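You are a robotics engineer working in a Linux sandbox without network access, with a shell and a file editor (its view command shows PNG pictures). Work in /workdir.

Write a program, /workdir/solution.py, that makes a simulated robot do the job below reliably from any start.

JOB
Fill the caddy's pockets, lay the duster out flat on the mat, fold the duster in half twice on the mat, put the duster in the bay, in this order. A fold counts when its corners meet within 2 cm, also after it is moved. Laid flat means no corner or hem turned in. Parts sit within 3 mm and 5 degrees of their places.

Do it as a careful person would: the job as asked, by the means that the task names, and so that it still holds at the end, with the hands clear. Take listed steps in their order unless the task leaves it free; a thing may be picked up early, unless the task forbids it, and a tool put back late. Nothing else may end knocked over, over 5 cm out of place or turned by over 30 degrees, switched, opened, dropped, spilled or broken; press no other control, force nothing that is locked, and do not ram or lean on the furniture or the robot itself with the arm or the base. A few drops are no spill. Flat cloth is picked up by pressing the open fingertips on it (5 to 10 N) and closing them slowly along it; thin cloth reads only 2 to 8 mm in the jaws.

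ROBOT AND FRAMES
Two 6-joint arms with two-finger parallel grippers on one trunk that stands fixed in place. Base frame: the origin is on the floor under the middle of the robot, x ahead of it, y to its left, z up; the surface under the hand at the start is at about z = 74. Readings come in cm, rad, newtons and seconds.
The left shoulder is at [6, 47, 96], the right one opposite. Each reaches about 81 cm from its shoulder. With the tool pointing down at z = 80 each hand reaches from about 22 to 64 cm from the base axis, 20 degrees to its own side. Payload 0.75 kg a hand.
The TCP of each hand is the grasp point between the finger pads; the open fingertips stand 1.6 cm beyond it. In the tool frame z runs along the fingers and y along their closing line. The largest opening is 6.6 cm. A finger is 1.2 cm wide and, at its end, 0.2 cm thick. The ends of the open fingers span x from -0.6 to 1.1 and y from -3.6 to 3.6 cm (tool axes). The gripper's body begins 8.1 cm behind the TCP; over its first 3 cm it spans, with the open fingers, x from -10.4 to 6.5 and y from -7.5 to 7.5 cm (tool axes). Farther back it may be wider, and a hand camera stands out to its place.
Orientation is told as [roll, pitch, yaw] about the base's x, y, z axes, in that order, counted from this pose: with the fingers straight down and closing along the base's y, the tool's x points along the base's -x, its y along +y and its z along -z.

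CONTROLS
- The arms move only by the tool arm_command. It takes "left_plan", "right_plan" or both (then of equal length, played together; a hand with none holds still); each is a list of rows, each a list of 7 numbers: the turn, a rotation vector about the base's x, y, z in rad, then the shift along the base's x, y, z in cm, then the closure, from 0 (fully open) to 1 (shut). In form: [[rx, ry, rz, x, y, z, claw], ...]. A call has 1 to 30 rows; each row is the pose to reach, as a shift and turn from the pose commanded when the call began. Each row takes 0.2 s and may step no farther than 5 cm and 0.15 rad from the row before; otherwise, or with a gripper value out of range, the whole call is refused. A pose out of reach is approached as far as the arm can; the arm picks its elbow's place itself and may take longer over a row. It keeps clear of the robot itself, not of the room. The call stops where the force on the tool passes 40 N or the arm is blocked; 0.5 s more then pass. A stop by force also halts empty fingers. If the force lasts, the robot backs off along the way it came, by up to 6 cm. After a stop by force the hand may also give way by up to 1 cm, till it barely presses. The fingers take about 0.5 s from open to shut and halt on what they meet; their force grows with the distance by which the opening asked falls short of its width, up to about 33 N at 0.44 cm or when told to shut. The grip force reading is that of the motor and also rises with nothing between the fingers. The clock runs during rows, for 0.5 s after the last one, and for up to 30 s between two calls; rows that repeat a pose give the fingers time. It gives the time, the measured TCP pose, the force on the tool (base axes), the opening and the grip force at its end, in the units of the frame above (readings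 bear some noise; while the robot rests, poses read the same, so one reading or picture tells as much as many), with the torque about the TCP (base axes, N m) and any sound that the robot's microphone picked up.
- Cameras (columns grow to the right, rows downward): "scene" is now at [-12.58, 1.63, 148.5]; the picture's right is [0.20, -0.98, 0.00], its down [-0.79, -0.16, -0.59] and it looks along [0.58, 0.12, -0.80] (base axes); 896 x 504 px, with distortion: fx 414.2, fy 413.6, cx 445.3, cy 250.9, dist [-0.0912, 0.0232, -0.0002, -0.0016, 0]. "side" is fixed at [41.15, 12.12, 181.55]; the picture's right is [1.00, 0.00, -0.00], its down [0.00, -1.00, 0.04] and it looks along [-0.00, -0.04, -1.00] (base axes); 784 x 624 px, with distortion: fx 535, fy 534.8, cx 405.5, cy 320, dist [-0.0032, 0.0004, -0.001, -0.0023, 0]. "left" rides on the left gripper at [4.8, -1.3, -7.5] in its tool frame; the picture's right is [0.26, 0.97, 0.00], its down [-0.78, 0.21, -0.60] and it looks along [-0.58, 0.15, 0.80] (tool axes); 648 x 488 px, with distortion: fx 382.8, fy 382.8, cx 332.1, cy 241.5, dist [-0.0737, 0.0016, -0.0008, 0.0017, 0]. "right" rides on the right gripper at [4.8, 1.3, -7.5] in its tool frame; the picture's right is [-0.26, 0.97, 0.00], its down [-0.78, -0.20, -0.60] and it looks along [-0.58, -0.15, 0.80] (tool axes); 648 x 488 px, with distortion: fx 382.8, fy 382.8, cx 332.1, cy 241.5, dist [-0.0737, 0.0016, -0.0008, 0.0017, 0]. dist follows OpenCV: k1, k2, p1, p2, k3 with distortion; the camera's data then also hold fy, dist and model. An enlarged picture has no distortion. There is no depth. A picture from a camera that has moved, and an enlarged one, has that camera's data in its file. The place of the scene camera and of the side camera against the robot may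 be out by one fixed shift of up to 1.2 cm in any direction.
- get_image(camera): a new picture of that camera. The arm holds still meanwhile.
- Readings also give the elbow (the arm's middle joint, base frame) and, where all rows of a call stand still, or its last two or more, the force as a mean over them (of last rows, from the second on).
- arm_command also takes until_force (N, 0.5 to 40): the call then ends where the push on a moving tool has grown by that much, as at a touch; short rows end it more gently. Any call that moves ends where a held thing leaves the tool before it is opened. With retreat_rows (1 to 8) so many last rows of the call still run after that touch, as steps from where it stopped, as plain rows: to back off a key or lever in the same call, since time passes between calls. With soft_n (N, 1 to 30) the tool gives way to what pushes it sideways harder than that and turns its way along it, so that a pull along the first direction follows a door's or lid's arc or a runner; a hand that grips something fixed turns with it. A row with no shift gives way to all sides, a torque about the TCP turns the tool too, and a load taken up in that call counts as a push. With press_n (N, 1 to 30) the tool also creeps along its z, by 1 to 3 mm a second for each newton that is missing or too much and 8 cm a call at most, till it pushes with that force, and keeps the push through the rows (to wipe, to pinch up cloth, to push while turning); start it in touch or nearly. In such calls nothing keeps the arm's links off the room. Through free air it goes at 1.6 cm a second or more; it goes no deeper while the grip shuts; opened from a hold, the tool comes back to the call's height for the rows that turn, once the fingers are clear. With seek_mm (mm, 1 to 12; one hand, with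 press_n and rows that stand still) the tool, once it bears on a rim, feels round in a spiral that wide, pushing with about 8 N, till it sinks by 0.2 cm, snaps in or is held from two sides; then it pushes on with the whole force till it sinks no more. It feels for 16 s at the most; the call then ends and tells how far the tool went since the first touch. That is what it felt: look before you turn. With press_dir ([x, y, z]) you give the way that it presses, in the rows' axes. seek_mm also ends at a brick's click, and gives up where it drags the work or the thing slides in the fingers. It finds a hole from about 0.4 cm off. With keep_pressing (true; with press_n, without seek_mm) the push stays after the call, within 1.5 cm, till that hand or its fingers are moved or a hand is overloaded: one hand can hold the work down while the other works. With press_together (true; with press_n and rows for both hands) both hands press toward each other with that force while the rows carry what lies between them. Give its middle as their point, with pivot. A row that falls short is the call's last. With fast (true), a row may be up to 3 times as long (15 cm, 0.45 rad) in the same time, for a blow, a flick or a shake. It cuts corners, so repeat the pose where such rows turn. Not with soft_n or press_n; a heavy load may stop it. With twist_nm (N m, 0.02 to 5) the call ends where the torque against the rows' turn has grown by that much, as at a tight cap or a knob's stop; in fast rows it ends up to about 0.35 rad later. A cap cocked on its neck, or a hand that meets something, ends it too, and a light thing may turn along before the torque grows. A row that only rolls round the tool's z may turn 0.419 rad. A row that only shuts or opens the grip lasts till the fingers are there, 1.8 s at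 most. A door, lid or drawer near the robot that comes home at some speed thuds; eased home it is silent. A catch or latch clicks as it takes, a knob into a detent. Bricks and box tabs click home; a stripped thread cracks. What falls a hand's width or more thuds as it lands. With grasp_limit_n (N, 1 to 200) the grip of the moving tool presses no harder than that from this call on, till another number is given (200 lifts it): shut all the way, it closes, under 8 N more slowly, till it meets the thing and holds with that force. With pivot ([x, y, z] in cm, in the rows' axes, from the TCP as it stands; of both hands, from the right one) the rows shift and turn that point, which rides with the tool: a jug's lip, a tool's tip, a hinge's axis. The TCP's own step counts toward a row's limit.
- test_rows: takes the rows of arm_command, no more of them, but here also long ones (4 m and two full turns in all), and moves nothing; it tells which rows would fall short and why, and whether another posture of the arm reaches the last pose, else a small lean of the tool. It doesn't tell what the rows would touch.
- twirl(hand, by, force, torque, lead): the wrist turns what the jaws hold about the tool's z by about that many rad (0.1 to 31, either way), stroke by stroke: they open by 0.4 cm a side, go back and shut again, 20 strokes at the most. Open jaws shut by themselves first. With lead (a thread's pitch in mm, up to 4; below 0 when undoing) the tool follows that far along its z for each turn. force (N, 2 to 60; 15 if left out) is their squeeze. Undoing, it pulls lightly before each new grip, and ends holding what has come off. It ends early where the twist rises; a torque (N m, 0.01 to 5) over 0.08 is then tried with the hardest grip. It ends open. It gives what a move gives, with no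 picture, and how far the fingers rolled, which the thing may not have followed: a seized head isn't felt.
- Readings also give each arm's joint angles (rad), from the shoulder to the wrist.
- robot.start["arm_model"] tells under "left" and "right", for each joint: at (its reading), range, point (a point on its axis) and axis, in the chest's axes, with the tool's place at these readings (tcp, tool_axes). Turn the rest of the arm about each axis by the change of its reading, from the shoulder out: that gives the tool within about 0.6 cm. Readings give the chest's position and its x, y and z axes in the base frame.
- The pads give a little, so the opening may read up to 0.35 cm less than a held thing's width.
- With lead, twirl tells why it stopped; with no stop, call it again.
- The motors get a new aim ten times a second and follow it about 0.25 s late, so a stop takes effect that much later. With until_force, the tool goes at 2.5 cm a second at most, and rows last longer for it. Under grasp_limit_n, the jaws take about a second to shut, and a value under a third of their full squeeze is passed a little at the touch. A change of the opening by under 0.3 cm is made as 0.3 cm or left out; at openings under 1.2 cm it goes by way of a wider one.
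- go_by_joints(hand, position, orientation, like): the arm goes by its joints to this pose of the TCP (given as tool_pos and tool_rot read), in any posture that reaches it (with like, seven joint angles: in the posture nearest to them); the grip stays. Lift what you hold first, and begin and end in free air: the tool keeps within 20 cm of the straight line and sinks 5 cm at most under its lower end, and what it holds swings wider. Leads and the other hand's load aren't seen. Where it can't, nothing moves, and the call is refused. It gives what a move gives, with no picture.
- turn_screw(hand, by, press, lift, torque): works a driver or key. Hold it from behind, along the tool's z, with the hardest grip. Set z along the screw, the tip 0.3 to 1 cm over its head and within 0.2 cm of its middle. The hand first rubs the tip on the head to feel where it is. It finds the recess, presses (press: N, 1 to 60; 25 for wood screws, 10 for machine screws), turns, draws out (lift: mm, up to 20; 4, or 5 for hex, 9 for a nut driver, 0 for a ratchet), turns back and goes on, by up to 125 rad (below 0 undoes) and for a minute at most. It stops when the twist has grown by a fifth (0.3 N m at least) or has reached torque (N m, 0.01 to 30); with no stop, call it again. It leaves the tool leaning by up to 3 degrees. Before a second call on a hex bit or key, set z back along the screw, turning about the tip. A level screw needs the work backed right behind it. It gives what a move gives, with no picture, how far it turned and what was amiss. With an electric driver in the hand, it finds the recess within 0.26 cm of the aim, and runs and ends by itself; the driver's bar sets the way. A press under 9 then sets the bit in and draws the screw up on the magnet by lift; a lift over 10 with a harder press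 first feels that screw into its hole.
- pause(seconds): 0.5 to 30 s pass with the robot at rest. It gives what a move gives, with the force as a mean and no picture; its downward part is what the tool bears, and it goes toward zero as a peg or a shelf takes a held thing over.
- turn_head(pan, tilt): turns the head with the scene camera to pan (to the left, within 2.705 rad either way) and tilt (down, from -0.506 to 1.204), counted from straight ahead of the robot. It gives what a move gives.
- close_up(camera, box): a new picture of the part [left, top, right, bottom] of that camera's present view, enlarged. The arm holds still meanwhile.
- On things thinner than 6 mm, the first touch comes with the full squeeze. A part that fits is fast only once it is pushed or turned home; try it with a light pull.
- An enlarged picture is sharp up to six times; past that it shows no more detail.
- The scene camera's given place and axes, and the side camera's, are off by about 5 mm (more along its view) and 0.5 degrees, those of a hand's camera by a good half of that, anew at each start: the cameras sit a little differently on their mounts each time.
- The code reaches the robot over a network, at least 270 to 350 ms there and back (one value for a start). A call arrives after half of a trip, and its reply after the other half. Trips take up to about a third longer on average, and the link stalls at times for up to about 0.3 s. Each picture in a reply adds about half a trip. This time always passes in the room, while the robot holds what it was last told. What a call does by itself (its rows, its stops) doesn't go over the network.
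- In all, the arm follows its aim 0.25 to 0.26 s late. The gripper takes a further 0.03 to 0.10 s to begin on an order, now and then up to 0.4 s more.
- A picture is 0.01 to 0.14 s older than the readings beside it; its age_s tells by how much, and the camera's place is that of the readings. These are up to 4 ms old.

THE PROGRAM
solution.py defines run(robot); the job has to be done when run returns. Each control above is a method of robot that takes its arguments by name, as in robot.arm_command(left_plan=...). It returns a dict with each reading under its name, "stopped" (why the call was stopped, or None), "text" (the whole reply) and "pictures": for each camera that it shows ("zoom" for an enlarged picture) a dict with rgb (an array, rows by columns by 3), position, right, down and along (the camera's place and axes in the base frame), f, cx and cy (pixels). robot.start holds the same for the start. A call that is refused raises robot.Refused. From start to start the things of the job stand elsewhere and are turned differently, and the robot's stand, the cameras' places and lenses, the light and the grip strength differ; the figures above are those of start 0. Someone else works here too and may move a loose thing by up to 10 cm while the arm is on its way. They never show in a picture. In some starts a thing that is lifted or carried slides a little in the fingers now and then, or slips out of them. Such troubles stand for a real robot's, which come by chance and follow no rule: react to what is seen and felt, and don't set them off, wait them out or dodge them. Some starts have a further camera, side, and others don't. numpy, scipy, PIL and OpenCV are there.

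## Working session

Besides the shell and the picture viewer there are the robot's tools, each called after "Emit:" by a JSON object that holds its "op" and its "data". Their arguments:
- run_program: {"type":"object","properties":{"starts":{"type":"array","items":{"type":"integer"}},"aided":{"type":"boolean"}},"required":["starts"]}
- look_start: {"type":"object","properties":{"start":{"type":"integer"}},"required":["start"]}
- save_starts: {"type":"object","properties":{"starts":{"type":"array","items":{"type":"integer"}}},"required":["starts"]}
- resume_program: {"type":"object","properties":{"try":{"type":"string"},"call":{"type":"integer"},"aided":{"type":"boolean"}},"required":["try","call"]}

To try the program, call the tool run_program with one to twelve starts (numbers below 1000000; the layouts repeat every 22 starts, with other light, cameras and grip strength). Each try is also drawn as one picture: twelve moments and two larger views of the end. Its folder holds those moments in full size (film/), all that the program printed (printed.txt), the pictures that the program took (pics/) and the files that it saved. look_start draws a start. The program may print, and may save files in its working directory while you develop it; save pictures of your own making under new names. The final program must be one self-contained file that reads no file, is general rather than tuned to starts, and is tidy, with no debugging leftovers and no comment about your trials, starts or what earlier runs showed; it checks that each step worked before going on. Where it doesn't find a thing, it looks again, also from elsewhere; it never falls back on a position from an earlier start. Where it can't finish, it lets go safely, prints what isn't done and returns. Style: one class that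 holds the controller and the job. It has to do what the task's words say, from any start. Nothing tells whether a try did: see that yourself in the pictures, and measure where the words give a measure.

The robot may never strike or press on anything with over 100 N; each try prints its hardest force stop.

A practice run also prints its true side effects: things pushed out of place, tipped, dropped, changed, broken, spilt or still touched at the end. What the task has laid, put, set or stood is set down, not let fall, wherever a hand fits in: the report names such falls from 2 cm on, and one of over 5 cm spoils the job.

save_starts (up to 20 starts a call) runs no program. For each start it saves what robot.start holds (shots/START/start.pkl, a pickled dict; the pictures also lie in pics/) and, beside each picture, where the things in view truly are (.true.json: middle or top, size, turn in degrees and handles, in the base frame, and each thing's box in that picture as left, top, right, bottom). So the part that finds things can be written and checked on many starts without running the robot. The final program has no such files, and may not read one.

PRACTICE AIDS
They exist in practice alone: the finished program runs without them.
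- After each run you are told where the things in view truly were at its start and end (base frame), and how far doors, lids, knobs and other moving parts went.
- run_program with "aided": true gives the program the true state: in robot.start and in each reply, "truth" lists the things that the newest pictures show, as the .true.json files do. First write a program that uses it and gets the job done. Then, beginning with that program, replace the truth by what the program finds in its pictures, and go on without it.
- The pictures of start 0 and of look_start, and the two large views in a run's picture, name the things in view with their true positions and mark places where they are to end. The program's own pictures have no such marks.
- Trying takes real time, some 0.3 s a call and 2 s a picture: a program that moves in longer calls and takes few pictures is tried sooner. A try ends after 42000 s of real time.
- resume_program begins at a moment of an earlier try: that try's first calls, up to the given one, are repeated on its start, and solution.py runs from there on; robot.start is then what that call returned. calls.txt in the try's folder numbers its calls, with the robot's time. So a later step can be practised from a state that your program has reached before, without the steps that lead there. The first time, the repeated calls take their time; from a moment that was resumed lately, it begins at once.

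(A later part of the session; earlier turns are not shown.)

```bash
cd /workdir; cat src/b_cloth.py; cat src/d_ctrl.py
```

```text
# ---------------------------------------------------------------- the duster

CLOTH = 29.3
MOST_PASSES = 14
OUTLINE_STEP = 0.25
CORNER_WEIGHTS = [4.0, 0.8, -0.9, -3.0, -2.0, 1.9, -3.2]


def yellowness(view):
    red, green, blue = np.moveaxis(colours(view).smooth, -1, 0)
    return (np.minimum(red, green) - blue - 1.5 * np.maximum(0.68 * red - green, 0)) / (red + green + blue + 25)


def find_duster(view, region, height=0.2):
    """The largest yellow patch within these corners, as an even, counter-clockwise outline at this height."""
    score = yellowness(view)
    inside = np.zeros(score.shape, np.uint8)
    rim = np.linspace(region, np.roll(region, -1, 0), 12, axis=1).reshape(-1, 2)
    cv2.fillPoly(inside, [project(view, at_height(rim, 1.0)).astype(np.int32)], 1)
    labels, count = ndimage.label((score > 0.16) & (inside > 0))
    if not count:
        return None
    patch = labels == np.bincount(labels[labels > 0]).argmax()
    mask = ndimage.binary_dilation(patch, iterations=4) & (score > 0.45 * np.median(score[patch]))
    pixels = max(cv2.findContours(mask.astype(np.uint8), cv2.RETR_EXTERNAL, cv2.CHAIN_APPROX_NONE)[0], key=len)[:, 0]
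    spots = ndimage.gaussian_filter1d(on_level(view, pixels, height)[:, :2], 1.5, axis=0, mode="wrap")
    area = cv2.contourArea(spots.astype(np.float32), True)
    if abs(area) < 60:
        return None
    spots = np.vstack([spots, spots[:1]])[::int(np.sign(area))]
    run = np.r_[0, np.cumsum(norm(np.diff(spots, axis=0)))]
    outline = np.stack([np.interp(np.arange(0, run[-1], OUTLINE_STEP), run, row) for row in spots.T], -1)
    moments = cv2.moments(outline.astype(np.float32))
    return Bag(outline=outline, area=abs(area), view=view, whole=bool(in_picture(view, pixels).all()),
               centre=np.array([moments["m10"], moments["m01"]]) / moments["m00"])


def depth_in(outline, points):
    """How far plane points lie inside an outline; below zero outside."""
    flat = np.reshape(points, (-1, 2))
    distances = cdist(flat, outline)
    nearest = distances.argmin(1)
    inward = across(np.roll(outline, -2, 0) - np.roll(outline, 2, 0))[nearest]
    return (distances.min(1) * np.sign(np.sum((flat - outline[nearest]) * inward, -1))).reshape(np.shape(points)[:-1])


def bends(outline, reach):
    """How far the outline turns left at each point, between chords of this length."""
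    steps = int(round(reach / OUTLINE_STEP))
    before, after = outline - np.roll(outline, steps, 0), np.roll(outline, -steps, 0) - outline
    return np.arctan2(np.sum(across(before) * after, -1), np.sum(before * after, -1))


def bulge(outline, first, last):
    """How far the outline strays from its chord between two of its points."""
    run = np.roll(outline, -first, 0)[:(last - first) % len(outline) + 1]
    return float(np.abs((run - run[0]) @ across(unit(run[-1] - run[0]))).max())


def cloth_near(duster, spot, radius, step):
    """Pixels of the cloth round a spot, clear of its outline."""
    offsets = np.mgrid[-radius:radius:step, -radius:radius:step].reshape(2, -1).T
    points = spot + offsets[norm(offsets) < radius]
    depth = depth_in(duster.outline, points)
    return project(duster.view, at_height(points[depth >= min(0.35, depth.max())], 0.2))


def outline_tips(duster, laid):
    """The points of the outline, each with the odds that it is one of the duster's own corners.

    A corner is crisp and evenly lit, and lies far from where the duster was last held. The end of
    a fold is blunt, has a grey sheen, or has an inner edge running into it.
    """
    outline, smooth = duster.outline, colours(duster.view).smooth
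    light = cv2.GaussianBlur(np.log(smooth[..., 0] + smooth[..., 1] + 10), (0, 0), 0.6)
    slope, yellow = np.hypot(*np.gradient(light)), yellowness(duster.view)
    whole = cloth_near(duster, duster.centre, 20, 0.7)
    plain_slope, plain_yellow = (np.median(sample(image, whole, 0)) for image in (slope, yellow))
    trailing = np.zeros(len(outline)) if laid is None else cdist(outline, np.linspace(*laid, 30)).min(1)
    fine, middle = bends(outline, 0.5), bends(outline, 2.0)
    sharp = bends(outline, 0.75) + middle
    tips = []
    for index in np.nonzero((sharp == ndimage.maximum_filter1d(sharp, 19, mode="wrap")) & (middle > 0.5))[0]:
        close, wide = (cloth_near(duster, outline[index], radius, 0.2) for radius in (2.0, 4.0))
        rough = np.ptp(np.percentile(sample(light, wide, 0), [3, 97]))
        signs = [min(fine[index], 1.3), min(middle[index], 1.6),
                 np.log(np.percentile(sample(slope, close, 0), 97) / plain_slope + 0.01),
                 1 - np.percentile(sample(yellow, close, 0), 5) / plain_yellow, rough,
                 trailing[index] / max(trailing.max(), 1), 1]
        tips.append(Bag(index=int(index), spot=outline[index], rough=rough, signs=signs,
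                        odds=float(1 / (1 + np.exp(-np.dot(CORNER_WEIGHTS, signs))))))
    return tips


def pair_merit(duster, a, b):
    """What a pass from two tips is worth: most when they are the ends of one hem."""
    length = norm(a.spot - b.spot)
    strays = min(bulge(duster.outline, a.index, b.index), bulge(duster.outline, b.index, a.index))
    hem = np.exp(-(strays / 2.0) ** 2) * min(length / 27, 1) ** 2 * (length < CLOTH + 2)
    both, neither = a.odds * b.odds, (1 - a.odds) * (1 - b.odds)
    return (both * (0.85 + 0.15 * hem if length < CLOTH + 2 else 0.55)
            + (1 - both - neither) * (0.3 + 0.4 * hem) + neither * 0.15)


def fit_rectangle(outline):
    """The rectangle that follows most of an outline, and how far the outline strays from it."""
    centre, size, angle = cv2.minAreaRect(outline.astype(np.float32))
    yaw = wrap(np.radians(angle), np.pi / 2)
    size = size if abs(wrap(np.radians(angle), np.pi)) <= np.pi / 4 else size[::-1]

    def outside(a):
        return (np.abs((outline - a[:2]) @ about_z(a[4])[:2, :2]) - a[2:4]).max(1)

    a = least_squares(outside, np.r_[centre, np.array(size) / 2, yaw], loss="soft_l1", f_scale=0.15).x
    ideal = square(a[:2], a[2:4], a[4])
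    corners = np.array([outline[(outline @ toward(a[4] + (k + 0.5) * np.pi / 2)).argmax()] for k in range(4)])
    return Bag(centre=a[:2], size=2 * a[2:4], yaw=a[4], corners=corners, blunt=norm(corners - ideal),
               stray=float(np.abs(outside(a)).max()))


def has_shape(shape, depth, width, within):
    """Whether a fitted rectangle is a whole one of about this size along x and along y."""
    return bool(np.abs(shape.size - [depth, width]).max() < within and shape.stray < within
                and shape.blunt.max() < 1.3 * within)


def is_strip(shape):
    return has_shape(shape, CLOTH / 2, CLOTH, 1.5)


def is_packet(shape):
    return has_shape(shape, CLOTH / 2 + 0.5, CLOTH / 2, 2.0)


def turned_in(shape):
    """Which corner of an otherwise flat duster has its tip turned in, or None."""
    flat = np.abs(shape.size - CLOTH).max() < 1.3 and shape.stray < 2.6
    return int(shape.blunt.argmax()) if flat and 1.5 < shape.blunt.max() < 3.3 else None


# ---------------------------------------------------------------- the job

class CaddyJob:
    """The controller of the two arms and the cameras, and the job that they do."""

    def __init__(self, robot):
        self.robot = robot
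        self.state = robot.start
        chest = np.array(self.state["chest position"], float)
        self.arms = {hand: arm_shape(self.state["arm_model"][hand], chest, SIDE[hand]) for hand in SIDE}
        self.aim = {hand: self.reading(hand) for hand in SIDE}
        self.gap = {hand: self.state[hand + "_opening"] for hand in SIDE}
        self.frame = {name: view_of(picture) for name, picture in self.state["pictures"].items()}
        self.scene_fix = (np.eye(3), np.zeros(3))
        self.shots = {hand: [] for hand in SIDE}
        self.mat = None
        self.caddy = None
        self.found = {}
        self.doubted = set()
        self.handled = Counter()
        self.laid = None
        self.dice = np.random.default_rng(0)

    # ------------------------------------------------------------ moving

    def call(self, control, **arguments):
        reply = getattr(self.robot, control)(**arguments)
        if "left_tool_pos" in reply:
            self.state = reply
        return reply

    def note(self, text):
        print(text)

    def reading(self, hand):
        return (np.array(self.state[hand + "_tool_pos"], float),
                Rotation.from_euler("xyz", self.state[hand + "_tool_rot"]).as_matrix() @ DOWNWARD)

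    def pose(self, hand):
        """Where the tool really is."""
        return true_pose(self.arms[hand], *self.reading(hand))

    def goal(self, hand):
        """Where the tool is told to be; it trails this by friction and load."""
        return true_pose(self.arms[hand], *self.aim[hand])

    def opening(self, hand):
        return self.state[hand + "_opening"]

    def travel(self, paths, speed=18.0, rows=1, rest=0, **options):
        """Lead hands through waypoints (place, axes, gap); None keeps a value. True unless stopped."""
        route = [{hand: (*self.goal(hand), self.gap[hand]) for hand in paths}]
        for points in zip(*paths.values()):
            ends = {hand: [old if new is None else new for old, new in zip(route[-1][hand], (*point, None, None, None))]
                    for hand, point in zip(paths, points)}
            route += rows_between(self.arms, route[-1], ends, speed * ROW_TIME, 0.13, rows)
        plan, last = [], {hand: (*self.aim[hand], self.gap[hand]) for hand in paths}
        for row in route[1:]:
            ends = {hand: (*motor_pose(self.arms[hand], place, axes), gap) for hand, (place, axes, gap) in row.items()}
            plan += rows_between(self.arms, last, ends, 4.9, 0.146, 1)
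            last = ends
        plan += plan[-1:] * rest
        return all(self.play(plan[first:first + 30], options) for first in range(0, len(plan), 30))

    def play(self, rows, options):
        plans = {hand + "_plan": [] for hand in rows[0]}
        for row in rows:
            for hand, (place, axes, gap) in row.items():
                change = np.r_[turn_of(axes @ self.aim[hand][1].T), place - self.aim[hand][0]]
                plans[hand + "_plan"].append([*change.tolist(), float(np.clip(1 - gap / FULL_GAP, 0, 1))])
        reply = self.call("arm_command", **plans, **options)
        stopped = reply["stopped"] or "out of reach" in reply["text"]
        if stopped:
            self.call("pause", seconds=0.5)
        for hand, (place, axes, gap) in rows[-1].items():
            self.aim[hand] = self.reading(hand) if stopped else (place, axes)
            self.gap[hand] = gap
        return not stopped

    def move(self, hand, place=None, axes=None, gap=None, **options):
        return self.travel({hand: [(place, axes, gap)]}, **options)

    def shift(self, hand, offset, **options):
        return self.move(hand, self.goal(hand)[0] + offset, **options)

    def making_up(self, hand, pose):
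        """The command for a pose, with what the tool now lacks of its command added."""
        now, goal = self.pose(hand), self.goal(hand)
        return goal[0] + pose[0] - now[0], pose[1] @ now[1].T @ goal[1]

    def steer(self, hand, pose, **options):
        return self.move(hand, *self.making_up(hand, pose), rest=1, **options)

    def park(self, *hands):
        """Take hands up and out of the scene camera's view of the table."""
        paths = {}
        for hand in hands:
            place, axes = self.goal(hand)
            home = self.arms[hand].shoulder + [24.0, 6.0 * SIDE[hand], 6.0]
            above = np.r_[place[:2], max(place[2], TABLE + 15)]
            paths[hand] = [(above, axes), (), (home, tool_axes(0.0), FULL_GAP)]
        self.travel(paths, speed=22, rest=1)
        for hand in hands:
            if norm(self.reading(hand)[0] - self.aim[hand][0]) > 1.2:
                self.call("pause", seconds=0.5)
                self.aim[hand] = self.reading(hand)

    # ------------------------------------------------------------ looking

    def grab(self, camera, box=None):
        if box is None:
            self.frame[camera] = view_of(self.call("get_image", camera=camera)["pictures"][camera])
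            return self.frame[camera]
        return view_of(self.call("close_up", camera=camera, box=box)["pictures"]["zoom"])

    def levelled(self, view):
        rotation, shift = self.scene_fix
        return posed(view, view.place + shift, rotation @ view.axes)

    def scene(self, points=None):
        """A picture of the scene camera: all of its view, or enlarged round these points."""
        if points is None:
            return self.levelled(self.grab("scene"))
        whole = self.levelled(self.frame["scene"])
        pixels = project(whole, points).reshape(-1, 2)
        size = np.array(whole.rgb.shape[1::-1])
        low = np.clip(pixels.min(0), 0, size - 40)
        high = np.clip(pixels.max(0), low + 39, size)
        return self.levelled(self.grab("scene", [int(value) for value in np.r_[low, high]]))

    def shoot(self, hand):
        return Bag(view=self.grab(hand), reading=self.reading(hand))

    def glance(self, hand):
        return hand_view(self.arms[hand], self.shoot(hand))

    # ------------------------------------------------------------ calibrating

    def find_table(self):
        """Face the mat and level the scene camera on it."""
        for pan, tilt in ((-0.1, 0.9), (0.4, 0.8), (-0.6, 0.8), (0.0, 0.6)):
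            self.call("turn_head", pan=pan, tilt=tilt)
            self.call("pause", seconds=0.5)
            self.mat = find_mat(self.scene())
            if self.mat is None:
                continue
            view = self.scene(at_height(square(self.mat.centre, 22), 0.0))
            found = align_to_mat(view, self.mat, at_height(self.mat.centre, 0.0), True)
            if found:
                self.scene_fix = (found[0].axes @ view.axes.T, found[0].place - view.place)
                return True
        return False

    def mat_viewpoints(self, hand, count):
        """Poses, as unlike one another as can be, from which the hand's camera sees the mat."""
        arm, rng, poses = self.arms[hand], np.random.default_rng(0), []
        for _ in range(4000):
            place = at_height(self.mat.centre + rng.uniform([-22, -40], [12, 40]), rng.uniform(17, 27))
            axes = tool_axes(heading(place - arm.shoulder) + rng.uniform(-1.3, 1.3), rng.uniform(-0.3, 0.7))
            sight = axes @ [-0.45, 0, 0.89]
            spot = place[:2] - sight[:2] * (place[2] - TABLE + 3) / sight[2]
            if (np.abs(spot - self.mat.centre).max() < 14 and place[0] > 27 and place[1] * SIDE[hand] > -14
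                    and reaches(arm, place, axes, 1.5)):
                poses.append((place, axes))
        angles = np.array([inverse(arm, *pose) for pose in poses]) * [2, 1, 1, 1, 1, 0.6]
        chosen = [int(norm(angles - np.median(angles, 0)).argmin())]
        while len(chosen) < count:
            chosen.append(int(norm(angles[:, None] - angles[chosen]).min(1).argmax()))
        order = chosen[:1]
        while len(order) < count:
            order.append(min(set(chosen) - set(order), key=lambda k: norm(angles[k] - angles[order[-1]])))
        return [poses[k] for k in order]

    def refit_arm(self, hand):
        """Find the joint offsets, base shift and camera mount that explain all pictures of the mat."""
        arm, shots = self.arms[hand], self.shots[hand]
        doubt = np.repeat([0.04, 0.04, 0.9, 0.3, 0.006], 3)

        def residuals(errors):
            parts = [errors / doubt]
            for shot in shots:
                view = hand_view(arm, shot, errors)
                parts += [turn_of(view.axes @ shot.true.axes.T) / 0.0015, (view.place - shot.true.place) / 0.06]
            return np.concatenate(parts)

        fit = least_squares(residuals, arm.errors, loss="soft_l1", f_scale=2.0, x_scale=doubt)
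        arm.errors = fit.x
        return float(np.median(np.abs(fit.fun[15:])))

    def calibrate(self, hand):
        arm = self.arms[hand]
        for place, axes in self.mat_viewpoints(hand, 8):
            self.move(hand, place, axes, FULL_GAP, speed=22, rest=3)
            shot = self.shoot(hand)
            found = align_to_mat(hand_view(arm, shot), self.mat, self.pose(hand)[0], len(self.shots[hand]) < 3)
            if found:
                shot.true = found[0]
                self.shots[hand].append(shot)
                spread = self.refit_arm(hand)
        return len(self.shots[hand]) >= 5 and spread < 1.5
```

```bash
cd /workdir; cat dev/full.py; cat dev/cl3.py; cat dev/crep.py; cat dev/st2.py; cat dev/t29.py; cat solution.py; cat dev/build.py; ls cache runs | tail -60
```

```text
from pa import *
class F3(P3):
    def see_duster(s):
        s.tag='x'; d=super().see_duster(); s.tag='x'; return d
    def mark(s,t):
        s.note(t); s.save(f's{s.n}.pkl')
    def fold_lengthwise(s,p): s.note('FOLD1'); super().fold_lengthwise(p)
    def fold_across(s,p): s.note('FOLD2'); super().fold_across(p)
    def trail(s,d,h,g): s.note('TRAIL',h); super().trail(d,h,g)
    def spread(s,*a): s.note('SPREAD',*a); super().spread(*a)
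    def turn_out(s,*a): s.note('TURNOUT',a[2]); return super().turn_out(*a)
    def scoop(s,p): s.note('SCOOP'); return super().scoop(p)
    def straddle(s,h,*a):
        s.glance(h); super().straddle(h,*a); s.glance(h)
    def is_stowed(s):
        ok=super().is_stowed(); t=s.truth.get('duster')
        if t: C=np.array(t['own_corners']); s.note('STOWED',ok,'%.1f'%norm(C[:,None]-C[None]).max(),t['own_corners'],t['top_z'])
        return ok
    def calibrate(s,h):
        s.tag='cal'; ok=super().calibrate(h); s.note(h,ok,len(s.shots[h])); return ok
    def locate_caddy(s):
        return super().locate_caddy()
def whole(j):
    j.plan={}; j.note('DONE',j.work())
from dbg import *
import job
class D3(Dbg):
    def play(s,rows,o):
        ok=super().play(rows,o)
        if 'short' in s.state['text']: s.note('   SHORT',' | '.join(l for l in s.state['text'].split('\n') if 'short' in l)[:300])
        return ok
    def take_up(s,hs):
        super().take_up(hs); s.note('  up',*[f"{h[0]} {s.tip(h)} o={s.opening(h)} g={s.state[h+'_grasp_force']}" for h in hs])
    def come_down(s,poses,*a):
        super().come_down(poses,*a)
        for h,(p,R) in poses.items(): s.plan.setdefault(h,p+tip_offset(R)); s.plan.setdefault(h+'y',R[:,1])
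        s.dump()
        s.note('  at',*[f"{h[0]} e={s.pose(h)[0]-p} lean={np.degrees(np.arcsin(-R[2,0])):.0f} F={s.state[h+'_wrist_force'][2]}" for h,(p,R) in poses.items()])
    def smooth_out(s,hs,*a):
        s.note('  down',*[f"{h[0]} {s.tip(h)} o={s.opening(h)}" for h in hs]); super().smooth_out(hs,*a)
    def pull_taut(s,*a):
        w=super().pull_taut(*a); s.note('  width %.1f'%w); return w
    def best_pair(s,*a):
        b=super().best_pair(*a); s.note('pair',b and (round(b.merit,2),b.way)); return b
    def see_duster(s):
        d=super().see_duster(); s.plan={}; s.log[-1]['plan']=s.plan; s.log[-1]['laid']=s.laid; s.log[-1]['tag']='duster'; s.dump()
        r=fit_rectangle(d.outline); t=s.truth.get('duster'); x=''
        if t:
            C=np.array(t['own_corners']); D=norm(C[:,None]-C[None]); x=f'true {t["lies_open"]} top {t["top_z"]-74:.1f} {[round(float(D[i,k]),1) for i,k in((0,1),(1,2),(2,3),(3,0),(0,2),(1,3))]}'
        s.note(f'LOOK {d.area/CLOTH**2:.2f} at',r.centre-s.mat.centre,r.size,'%.0f'%np.degrees(r.yaw),r.blunt,'%.2f'%r.stray,x); s.save(f's{s.n}.pkl'); return d
    def dump(s): pickle.dump(s.log,open('log.pkl','wb'))
    def save(s,name):
        for v in s.frame.values(): v.maps.clear()
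        pickle.dump({k:v for k,v in vars(s).items() if k not in('robot','out','log','shots')},open(name,'wb'))
    def cloth_loop(s,n,folds=0):
        for k in range(n):
            d=s.see_duster(); r=fit_rectangle(d.outline)
            if folds==2 and r.size.max()<19: break
            if folds>=1 and has_shape(r,CLOTH/2,CLOTH,1.5): s.note('FOLD2'); s.fold_across(r); folds=2; continue
            p=s.first_fold_pinches(r)
            if p: s.note('FOLD1'); s.fold_lengthwise(p); folds=1; continue
            folds=0; s.open_further(d,s.laid is None)
        else: s.see_duster()
import sys,glob,re
for r in sorted(glob.glob(f'/workdir/runs/{sys.argv[1]}*'),key=lambda r:int(r.split('start')[1])):
    L=open(r+'/log.txt').read().split('\n'); out=[]
    for l in L:
        h,_,t=l.partition('] '); t=t.strip(); n=h[1:].split('|')[0]
        if t.startswith('LOOK'): out.append(f"{n}:{t.split()[1][-3:] if t.split()[1][0]=='0' else '1.0'}")
        elif t.startswith('TRAIL'): out.append('T'+t.split()[1][0])
        elif t.startswith('SPREAD'): w=t.split(); out.append(('+' if float(w[1])>0 else '-')+('M' if w[2]=='True' else 'r'))
        elif t.startswith(('FOLD','SCOOP','TURNOUT')): out.append(t.split()[0])
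        elif t.startswith(('STOWED','STOPPED','SHORT','DONE')): out.append('{'+t[:30]+'}'+(h.split('|')[3] if t.startswith('DONE') else ''))
        elif not l.startswith('[') and l: out.append('\n'+l[:160])
    print(r.split('_')[-1],' '.join(out))
import sys; sys.path.insert(0,'/workdir/dev')
from states import *
num=sys.argv[1]; cols=int(sys.argv[2]); n=1680//cols; ims=[]
for k in sys.argv[3:]:
    k,_,sel=k.partition(':'); E=[e for e in loadlog(f'{num}_start{k}') if e['tag']=='duster']
    if sel: a,b=map(int,sel.split('-')); E=[e for e in E if a<=e['n']<=b]
    t=[tile(e,n,n/46,k) for e in E]; ims+=t
    if not sel: ims+=[np.zeros((n,n,3),np.uint8)]*(-len(ims)%cols)
ims+=[np.zeros((n,n,3),np.uint8)]*(-len(ims)%cols)
cv2.imwrite('/workdir/v/s.png',np.vstack([np.hstack(ims[i:i+cols]) for i in range(0,len(ims),cols)]))
import sys; sys.path.insert(0,'/workdir/dev')
from dbg import *
import glob,re
for r in sorted(glob.glob(f'/workdir/runs/{sys.argv[1]}*')):
    run=os.path.basename(r); T=open(r+'/log.txt').read().split('\n'); E={e['n']:e for e in loadlog(run) if e['tag']=='duster'}; ns=sorted(E)
    for i,l in enumerate(T):
        if l.endswith('FOLD1') or l.endswith('FOLD2'):
            n=int(l[1:].split('|')[0]); e=E[n]; nx=[k for k in ns if k>n]
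            if not nx: continue
            f=E[nx[0]]; C0=totable(e,e['truth']['duster']['own_corners']); C=totable(f,f['truth']['duster']['own_corners'])
            if l.endswith('1'):
                o=np.argsort(-C0[:,0]); far=sorted(o[:2],key=lambda k:-C0[k,1]); near=sorted(o[2:],key=lambda k:-C0[k,1])
                ups=[t.split('] ',1)[1].strip() for t in T[i:i+9] if ' up ' in t][:1]
                print(run[4:],n,'F1 pinch off',[round(float((e['plan'][h]-(C0[a]+C0[b])/2)[0]),2) for h,a,b in zip(SIDE,far,near)],'near-far',*[C[b]-C[a] for a,b in zip(far,near)],'top %.1f'%(f['truth']['duster']['top_z']-74),re.findall(r'o=\S+ g=\S+',' '.join(ups)),'dt',f['read']['t']-e['read']['t'])
            else:
                d=find_duster(getview(e),square(e['mat'].centre,[25,62])); h=L if L in e['plan'] else R_
                print(run[4:],n,'F2 inside outline %.2f'%depth_in(d.outline,e['plan'][h][:2]))
import sys; sys.path.insert(0,'/workdir/dev')
from full import *
run=guarded(F3,whole)
import glob
src=''.join(open(f).read() for f in sorted(glob.glob('/workdir/src/[a-z]_*.py')))
open('/workdir/dev/job.py','w').write(src)
023_start7
023_start9
024_start0
024_start10
024_start14
024_start3
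024_start7
024_start9
025_start0
026_start0
026_start10
026_start16
026_start3
026_start7
026_start9
027_start1
027_start10
027_start3
027_start5
027_start7
027_start9
028_start11
029_start11
030_start11
031_start11
032_start11
033_start11
034_start11
035_start11
036_start11
037_start11
038_start11
039_start0
039_start1
039_start10
039_start11
039_start13
039_start14
039_start16
039_start19
039_start3
039_start5
039_start7
039_start9
040_start11
041_start11
042_start11
043_start11
044_start0
044_start11
044_start12
044_start14
044_start15
044_start16
044_start18
044_start2
044_start20
044_start4
044_start6
044_start8
```

```bash
cd /workdir; cat src/a_geom.py
```

```text
"""Fill the service caddy, then lay the duster flat, fold it twice and stow it in the bay.

Lengths are in cm and angles in rad. All places are told in a table frame: the base frame as the
scene camera sees it once that camera has been levelled on the cutting mat. Each arm is calibrated
into the same frame from its hand camera's pictures of the mat.
"""
from collections import Counter
from functools import lru_cache, partial
from itertools import chain, permutations, product
from operator import attrgetter, itemgetter
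from types import SimpleNamespace as Bag

import cv2
import numpy as np
from scipy import ndimage
from scipy.optimize import least_squares
from scipy.spatial.distance import cdist
from scipy.spatial.transform import Rotation

LEFT, RIGHT = "left", "right"
SIDE = {LEFT: 1.0, RIGHT: -1.0}
UP = np.array([0.0, 0.0, 1.0])
TABLE = 74.0
DOWNWARD = np.diag([-1.0, 1.0, -1.0])
FULL_GAP = 6.59
TIP = np.array([0.3, 0.0, 1.65])
HAND_CAMERA = np.array([4.8, 0.0, -7.5])
ROW_TIME = 0.2
MAT_HALF, MAT_CELL = 18.5, 37.0 / 8.5


# ---------------------------------------------------------------- geometry

def turn(vector):
    return cv2.Rodrigues(np.asarray(vector, float))[0]


def turn_of(matrix):
    return Rotation.from_matrix(matrix).as_rotvec()


def about_y(angle):
    c, s = np.cos(angle), np.sin(angle)
    return np.array([[c, 0, s], [0, 1, 0], [-s, 0, c]])


def about_z(angle):
    c, s = np.cos(angle), np.sin(angle)
    return np.array([[c, -s, 0], [s, c, 0], [0, 0, 1]])


def wrap(angle, period=2 * np.pi):
    return (angle + period / 2) % period - period / 2


def norm(vectors):
    return np.linalg.norm(vectors, axis=-1)


def unit(vectors):
    vectors = np.asarray(vectors, float)
    return vectors / np.maximum(norm(vectors), 1e-9)[..., None]


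def heading(vector):
    return float(np.arctan2(vector[1], vector[0]))


def toward(angle):
    return np.array([np.cos(angle), np.sin(angle)])


def across(vectors):
    """The plane vectors turned a quarter to the left."""
    vectors = np.asarray(vectors, float)
    return np.stack([-vectors[..., 1], vectors[..., 0]], -1)


def at_height(points, height):
    """The plane points raised to this height over the table."""
    points = np.asarray(points, float)[..., :2]
    return np.concatenate([points, np.broadcast_to(TABLE + height, points.shape[:-1])[..., None]], -1)


def square(centre, half, yaw=0.0):
    """Corners of a rectangle, counter-clockwise from the one at +x, +y."""
    return np.asarray(centre)[:2] + (np.array([[1, 1], [-1, 1], [-1, -1], [1, -1]]) * half) @ about_z(yaw)[:2, :2].T


def tool_axes(yaw, lean=0.0):
    """A tool that faces yaw, closes level and across it, and leans its fingers forward."""
    return about_z(yaw) @ about_y(np.pi - lean)


# ---------------------------------------------------------------- kinematics

def arm_shape(model, chest, side):
    """Link lengths of an arm, with room for the errors that the calibration finds."""
    point, tcp = np.array(model["point"]), np.array(model["tcp"])
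    upper = point[3] - point[1]
    slope = np.arctan2(upper[:2] @ toward(-side * model["at"][0]), upper[2])
    return Bag(side=side, shoulder=point[1] + chest, upper=norm(upper), crank=slope - model["at"][1],
               fore=norm(point[5] - point[3]), hand=norm(tcp - point[5]),
               limits=np.delete(np.array(model["range"]), 2, 0), errors=np.zeros(15))


def forward(arm, q):
    swing, elbow = about_z(-arm.side * q[0]), q[1] + q[2]
    axes = swing @ about_y(elbow) @ about_z(-arm.side * q[3]) @ about_y(q[4]) @ about_z(-arm.side * q[5])
    wrist = (arm.upper * about_y(q[1] + arm.crank) + arm.fore * about_y(elbow))[:, 2]
    return arm.shoulder + swing @ wrist + arm.hand * axes[:, 2], axes


def inverse(arm, place, axes, spare=1e-3):
    """Joint angles with the elbow up and the wrist bent down; a stretched arm if out of reach."""
    wrist = place - arm.hand * axes[:, 2] - arm.shoulder
    span = min(norm(wrist), arm.upper + arm.fore - spare)
    slope = np.arctan2(norm(wrist[:2]), wrist[2])
    up = np.arccos(np.clip((arm.upper ** 2 + span ** 2 - arm.fore ** 2) / (2 * arm.upper * span), -1, 1))
    down = np.arccos(np.clip((arm.fore ** 2 + span ** 2 - arm.upper ** 2) / (2 * arm.fore * span), -1, 1))
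    rest = (about_z(heading(wrist)) @ about_y(slope + down)).T @ axes
    return np.array([-arm.side * heading(wrist), slope - up - arm.crank, up + down + arm.crank,
                     -arm.side * np.arctan2(rest[1, 2], rest[0, 2]), np.arccos(np.clip(rest[2, 2], -1, 1)),
                     -arm.side * np.arctan2(rest[2, 1], -rest[2, 0])])


def true_pose(arm, place, axes, errors=None):
    """Where the tool really is when the motors read this pose."""
    errors = arm.errors if errors is None else errors
    place, axes = forward(arm, inverse(arm, place, axes) + errors[:6])
    return place + errors[6:9], axes


def motor_pose(arm, place, axes):
    """What the motors must read for the tool to be really at this pose, or as near as the arm reaches."""
    q = inverse(arm, place - arm.errors[6:9], axes, 0.9) - arm.errors[:6]
    return forward(arm, np.clip(q, arm.limits[:, 0] + 0.03, arm.limits[:, 1] - 0.03))


def reaches(arm, place, axes, spare=1.2):
    """Whether the arm takes this pose clear of its limits and of a straight wrist."""
    place = place - arm.errors[6:9]
    if norm(place - arm.hand * axes[:, 2] - arm.shoulder) > arm.upper + arm.fore - spare:
        return False
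    q = inverse(arm, place, axes) - arm.errors[:6]
    inside = np.all(q > arm.limits[:, 0] + 0.12) and np.all(q < arm.limits[:, 1] - [0.12, 0.06, 0.12, 0.12, 0.12, 0.12])
    return bool(inside and q[4] > 0.25 and abs(q[3]) < 1.9)


def rows_between(arms, starts, ends, stride, twist, least):
    """Even steps from one (place, axes, gap) of each hand to another, none longer than given.

    The tools go straight, and turn the way that their joints can follow.
    """
    angles = {hand: [inverse(arms[hand], *pose[:2]) for pose in (starts[hand], ends[hand])] for hand in starts}

    def between(hand, part):
        (place, _, gap), (q, end_q) = starts[hand], angles[hand]
        return (place + part * (ends[hand][0] - place), forward(arms[hand], q + part * (end_q - q))[1],
                gap + part * (ends[hand][2] - gap))

    count = least
    for hand in starts:
        axes = [between(hand, part)[1] for part in np.linspace(0, 1, 7)]
        swing = 6 * max(norm(turn_of(after @ before.T)) for before, after in zip(axes, axes[1:]))
        count = max(count, norm(ends[hand][0] - starts[hand][0]) / stride, swing / twist)
    count = int(np.ceil(count - 1e-6))
    return [{hand: between(hand, part) for hand in starts} for part in np.arange(1, count + 1) / count]


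def run_up(arm, place, axes):
    """Waypoints down to a pose that leave each joint running one fixed way, so that its friction repeats."""
    q = inverse(arm, place, axes)
    rise = inverse(arm, place + 1.5 * UP, axes) - q
    return [forward(arm, q + np.where(rise > -1e-3, 1, -1) * np.maximum(np.abs(rise), 0.022)), (), (place, axes)]


@lru_cache(None)
def hull_of(gap):
    """Points on the gripper's outside in the tool frame; the first eight are the finger ends."""
    points = []
    for z in (1.65, 0.8, *np.arange(0.0, -7.1, -1.0)):
        half, thick = min(0.6 + 0.27 * (1.7 - z), 2.4), min(0.25 + 0.52 * (1.7 - z), 4.0)
        points += [[0.3 + x, side * (gap / 2 + y), z] for x in np.linspace(-half, half, 2 if z > 0 else 4)
                   for side in (-1, 1) for y in np.linspace(0, thick, 2 if z > -2 else 3)]
    blocks = [((-2, -0.5, 1, 2.5), np.linspace(-7.5, 7.5, 11), (-8, -11)),
              ((3.7, 5.1, 6.5), np.linspace(-2.7, 2.7, 5), (-5.6, -7.1, -8.6)),
              (np.linspace(-12, -3.5, 7), np.linspace(-3, 3, 5), (-8, -11.5, -15)),
              ((-4, 0, 4), (-4, 0, 4), (-15, -20, -23))]
    return np.array(points + [[x, y, z] for xs, ys, zs in blocks for x in xs for y in ys for z in zs], float)


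def body(place, axes, gap):
    return place + hull_of(gap) @ axes.T


def tip_offset(axes):
    """From the TCP to the point midway between the fingertips' lowest edges."""
    return axes @ (TIP + [0.6 * np.clip(-axes[2, 0] / 0.2, -1, 1), 0, 0])


def tip_pose(spot, axes):
    return spot - tip_offset(axes), axes


# ---------------------------------------------------------------- cameras

def view_of(picture):
    u, _, vt = np.linalg.svd(np.stack([picture["right"], picture["down"], picture["along"]], 1))
    return Bag(rgb=picture["rgb"], axes=u @ vt, place=np.array(picture["position"], float),
               focal=np.array([picture["f"], picture.get("fy", picture["f"])], float),
               centre=np.array([picture["cx"], picture["cy"]], float),
               dist=np.array(picture.get("dist", np.zeros(5)), float), maps={})


def posed(view, place, axes):
    return Bag(**{**vars(view), "place": place, "axes": axes})


def nudged(view, change, pivot):
    """The view turned by change[:3] about the pivot, then shifted by change[3:]."""
    rotation = turn(change[:3])
    return posed(view, pivot + rotation @ (view.place - pivot) + change[3:], rotation @ view.axes)


def project(view, points):
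    local = (np.asarray(points, float) - view.place) @ view.axes
    x, y = np.moveaxis(local[..., :2] / np.maximum(local[..., 2:], 1e-3), -1, 0)
    k1, k2, p1, p2, k3 = view.dist
    r2 = np.minimum(x * x + y * y, 2.5)
    gain = 1 + r2 * (k1 + r2 * (k2 + r2 * k3))
    bent = [x * gain + 2 * p1 * x * y + p2 * (r2 + 2 * x * x), y * gain + p1 * (r2 + 2 * y * y) + 2 * p2 * x * y]
    return np.stack(bent, -1) * view.focal + view.centre


def rays(view, pixels):
    plain = (np.asarray(pixels, float) - view.centre) / view.focal
    if view.dist.any() and plain.size:
        plain = cv2.undistortPoints(plain.reshape(-1, 1, 2), np.eye(3), view.dist).reshape(plain.shape)
    return np.concatenate([plain, np.ones(plain.shape[:-1] + (1,))], -1) @ view.axes.T


def on_level(view, pixels, height=0.0):
    """Where the pixels' rays meet the level plane at this height over the table."""
    ray = rays(view, pixels)
    return view.place + ray * ((TABLE + height - view.place[2]) / np.minimum(ray[..., 2], -0.02))[..., None]


def in_picture(view, pixels, margin=3):
    size = np.array(view.rgb.shape[1::-1])
    return np.all((pixels > margin) & (pixels < size - 1 - margin), -1)


def sample(image, pixels, outside=np.nan):
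    flat = np.asarray(pixels, np.float32).reshape(-1, 2)
    grid = np.concatenate([flat, np.zeros((1000 - len(flat) % 1000, 2), np.float32)]).reshape(-1, 1000, 2)
    values = cv2.remap(image.astype(np.float32, copy=False), grid, None, cv2.INTER_LINEAR,
                       borderMode=cv2.BORDER_CONSTANT, borderValue=(outside,) * 4)
    return values.reshape((-1,) + image.shape[2:])[:len(flat)].reshape(np.shape(pixels)[:-1] + image.shape[2:])


def colours(view):
    """Smoothed, white-balanced colour, hue (degrees), saturation and value of a view, and its plainest masks."""
    if not view.maps:
        smooth = cv2.GaussianBlur(view.rgb.astype(np.float32), (0, 0), 0.8)
        sparse = smooth[::6, ::6].reshape(-1, 3)
        greys = sparse[(np.ptp(sparse, axis=1) < 0.2 * sparse.max(1)) & (sparse.max(1) > 70)]
        if len(greys) > 200:
            smooth /= np.median(greys / greys.mean(1, keepdims=True), 0)
        hue, sat, val = cv2.split(cv2.cvtColor(smooth, cv2.COLOR_RGB2HSV))
        view.maps.update(smooth=smooth, hue=hue, sat=sat, val=val,
                         green=(hue > 115) & (hue < 180) & (sat > 0.3) & (val > 35),
                         pale=(sat < 0.2) & (val > 95))
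    return Bag(**view.maps)


def peak_offsets(score, steps, least, weight=1.0):
    """For each row of scores, the place of its best peak between the steps, and whether it has one."""
    score = np.nan_to_num(score)
    peaks = (score == ndimage.maximum_filter1d(score, 3, 1)) & (score > least)
    rating = (score * weight * peaks)[:, 1:-1]
    best = rating.argmax(1) + 1
    before, top, after = (score[np.arange(len(best)), best + k] for k in (-1, 0, 1))
    shift = 0.5 * (before - after) / np.minimum(before - 2 * top + after, -1e-6)
    return steps[best] + np.clip(shift, -1, 1) * (steps[1] - steps[0]), rating.max(1) > 0


def profiles(view, image, points, tangents, steps):
    """Cuts through the image across model edges: their pixels, normals (to the left) and values."""
    pixels = project(view, points)
    along = unit(project(view, points + 0.05 * tangents) - pixels)
    normals = -across(along)
    cuts = pixels[:, None] + steps[None, :, None] * normals[:, None]
    return pixels, normals, np.mean([sample(image, cuts + k * along[:, None]) for k in (-1.5, 0, 1.5)], 0)


def misfit(view, match):
    return np.sum((project(view, match.points) - match.pixels) * match.normals, -1)


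# ---------------------------------------------------------------- the mat

def mat_lines(mat):
    """Points on the mat's grid lines and on its rim, their tangents, and which lie on the grid."""
    run = np.arange(-17.0, 17.1, 0.85)
    free = run[np.abs(wrap(run, MAT_CELL)) > 0.4]
    lines = [(k * MAT_CELL, free, side) for k in range(-4, 5) for side in (0, 1)]
    lines += [(MAT_HALF, run, side) for side in range(4)]
    points, tangents, grid = [], [], []
    for offset, stops, side in lines:
        out = toward(mat.yaw + side * np.pi / 2)
        points.append(at_height(mat.centre + offset * out - stops[:, None] * across(out), 0.0))
        tangents.append(np.tile(np.r_[-across(out), 0], (len(stops), 1)))
        grid.append(np.full(len(stops), offset < MAT_HALF))
    return np.vstack(points), np.vstack(tangents), np.concatenate(grid)


def match_mat(view, mat, reach):
    points, tangents, grid = mat_lines(mat)
    seen = in_picture(view, project(view, points)) & ((points - view.place) @ view.axes[:, 2] > 3)
    maps, steps = colours(view), np.arange(-reach - 3, reach + 3.1, 0.5)
    pixels, normals, cut = profiles(view, np.dstack([maps.smooth[..., 0], maps.green]),
                                    points[seen], tangents[seen], steps)
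    red, green = cut[..., 0], cut[..., 1]
    inner, middle, outer = red[:, :-12], red[:, 6:-6], red[:, 12:]
    line = (middle - (inner + outer) / 2) * (middle > np.maximum(inner, outer)) * (green[:, 12:] > 0.9)
    rim = (red[:, 8:-4] - red[:, 4:-8]) / 4 * (green[:, 12:] < 0.1)
    offsets, good = peak_offsets(np.where(grid[seen, None], line, rim) * (green[:, :-12] > 0.9), steps[6:-6], 3.5)
    return Bag(points=points[seen][good], normals=normals[good],
               pixels=(pixels + offsets[:, None] * normals)[good])


def mat_votes(view, stride):
    """Sparse pixels that show mat (+1) or bare table (-1)."""
    maps = colours(view)
    green = cv2.morphologyEx(maps.green.astype(np.uint8), cv2.MORPH_OPEN, np.ones((5, 5), np.uint8))
    votes = (green * 1.0 - maps.pale)[::stride, ::stride]
    rows, columns = np.nonzero(votes)
    return np.stack([columns, rows], -1) * float(stride), votes[rows, columns]


def mat_overlap(spots, votes, centre, yaw, softness):
    local = (spots[:, :2] - centre) @ about_z(yaw)[:2, :2]
    wrong = np.minimum((MAT_HALF - np.abs(local).max(1)) * votes, 0)
    return np.sqrt(np.log1p((wrong / softness) ** 2))


def find_mat(view):
    """The mat's centre and yaw as this view shows them, or None."""
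    pixels, votes = mat_votes(view, 3)
    spots = on_level(view, pixels)
    near = norm(spots[:, :2]) < 110
    if np.sum(votes[near] > 0) < 150:
        return None
    guess = np.r_[np.median(spots[near & (votes > 0), :2], 0), 0.0]
    near &= norm(spots[:, :2] - guess[:2]) < 36
    fits = []
    for guess[2] in (-0.5, 0.0, 0.5):
        fit = least_squares(lambda a: mat_overlap(spots[near], votes[near], a[:2], a[2], 2.0), guess)
        fits.append(least_squares(lambda a: mat_overlap(spots[near], votes[near], a[:2], a[2], 0.4), fit.x))
    best = min(fits, key=lambda fit: fit.cost).x
    return Bag(centre=best[:2], yaw=wrap(best[2], np.pi / 2))


def align_to_mat(view, mat, pivot, rough):
    """The view moved till it agrees with the mat, with the edge matches that bear it out, or None."""
    if rough:
        pixels, votes = mat_votes(view, 8)
        change = np.zeros(6)
        for softness in (1.0, 0.3):
            change = least_squares(lambda a: np.r_[
                mat_overlap(on_level(nudged(view, a, pivot), pixels), votes, mat.centre, mat.yaw, softness),
                a[:3] / 0.03, a[3:] / 0.2], change, max_nfev=25).x
        view = nudged(view, change, pivot)
    for reach in (13, 6, 3):
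        match = match_mat(view, mat, reach)
        if len(match.points) < 80:
            return None
        fit = least_squares(lambda a: np.r_[misfit(nudged(view, a, pivot), match), 3 * a[:3], 0.1 * a[3:]],
                            np.zeros(6), loss="cauchy", f_scale=reach / 6)
        view = nudged(view, fit.x, pivot)
    good = np.abs(misfit(view, match)) < 0.7
    if good.mean() < 0.7 or good.sum() < 80:
        return None
    return view, Bag(**{key: value[good] for key, value in vars(match).items()})


def hand_view(arm, shot, errors=None):
    """A hand camera's picture with the place that the camera really had."""
    errors = arm.errors if errors is None else errors
    place, axes = true_pose(arm, *shot.reading, errors)
    mount = shot.reading[1].T @ (shot.view.place - shot.reading[0]) + errors[9:12]
    return posed(shot.view, place + axes @ mount, axes @ turn(errors[12:]) @ shot.reading[1].T @ shot.view.axes)
```

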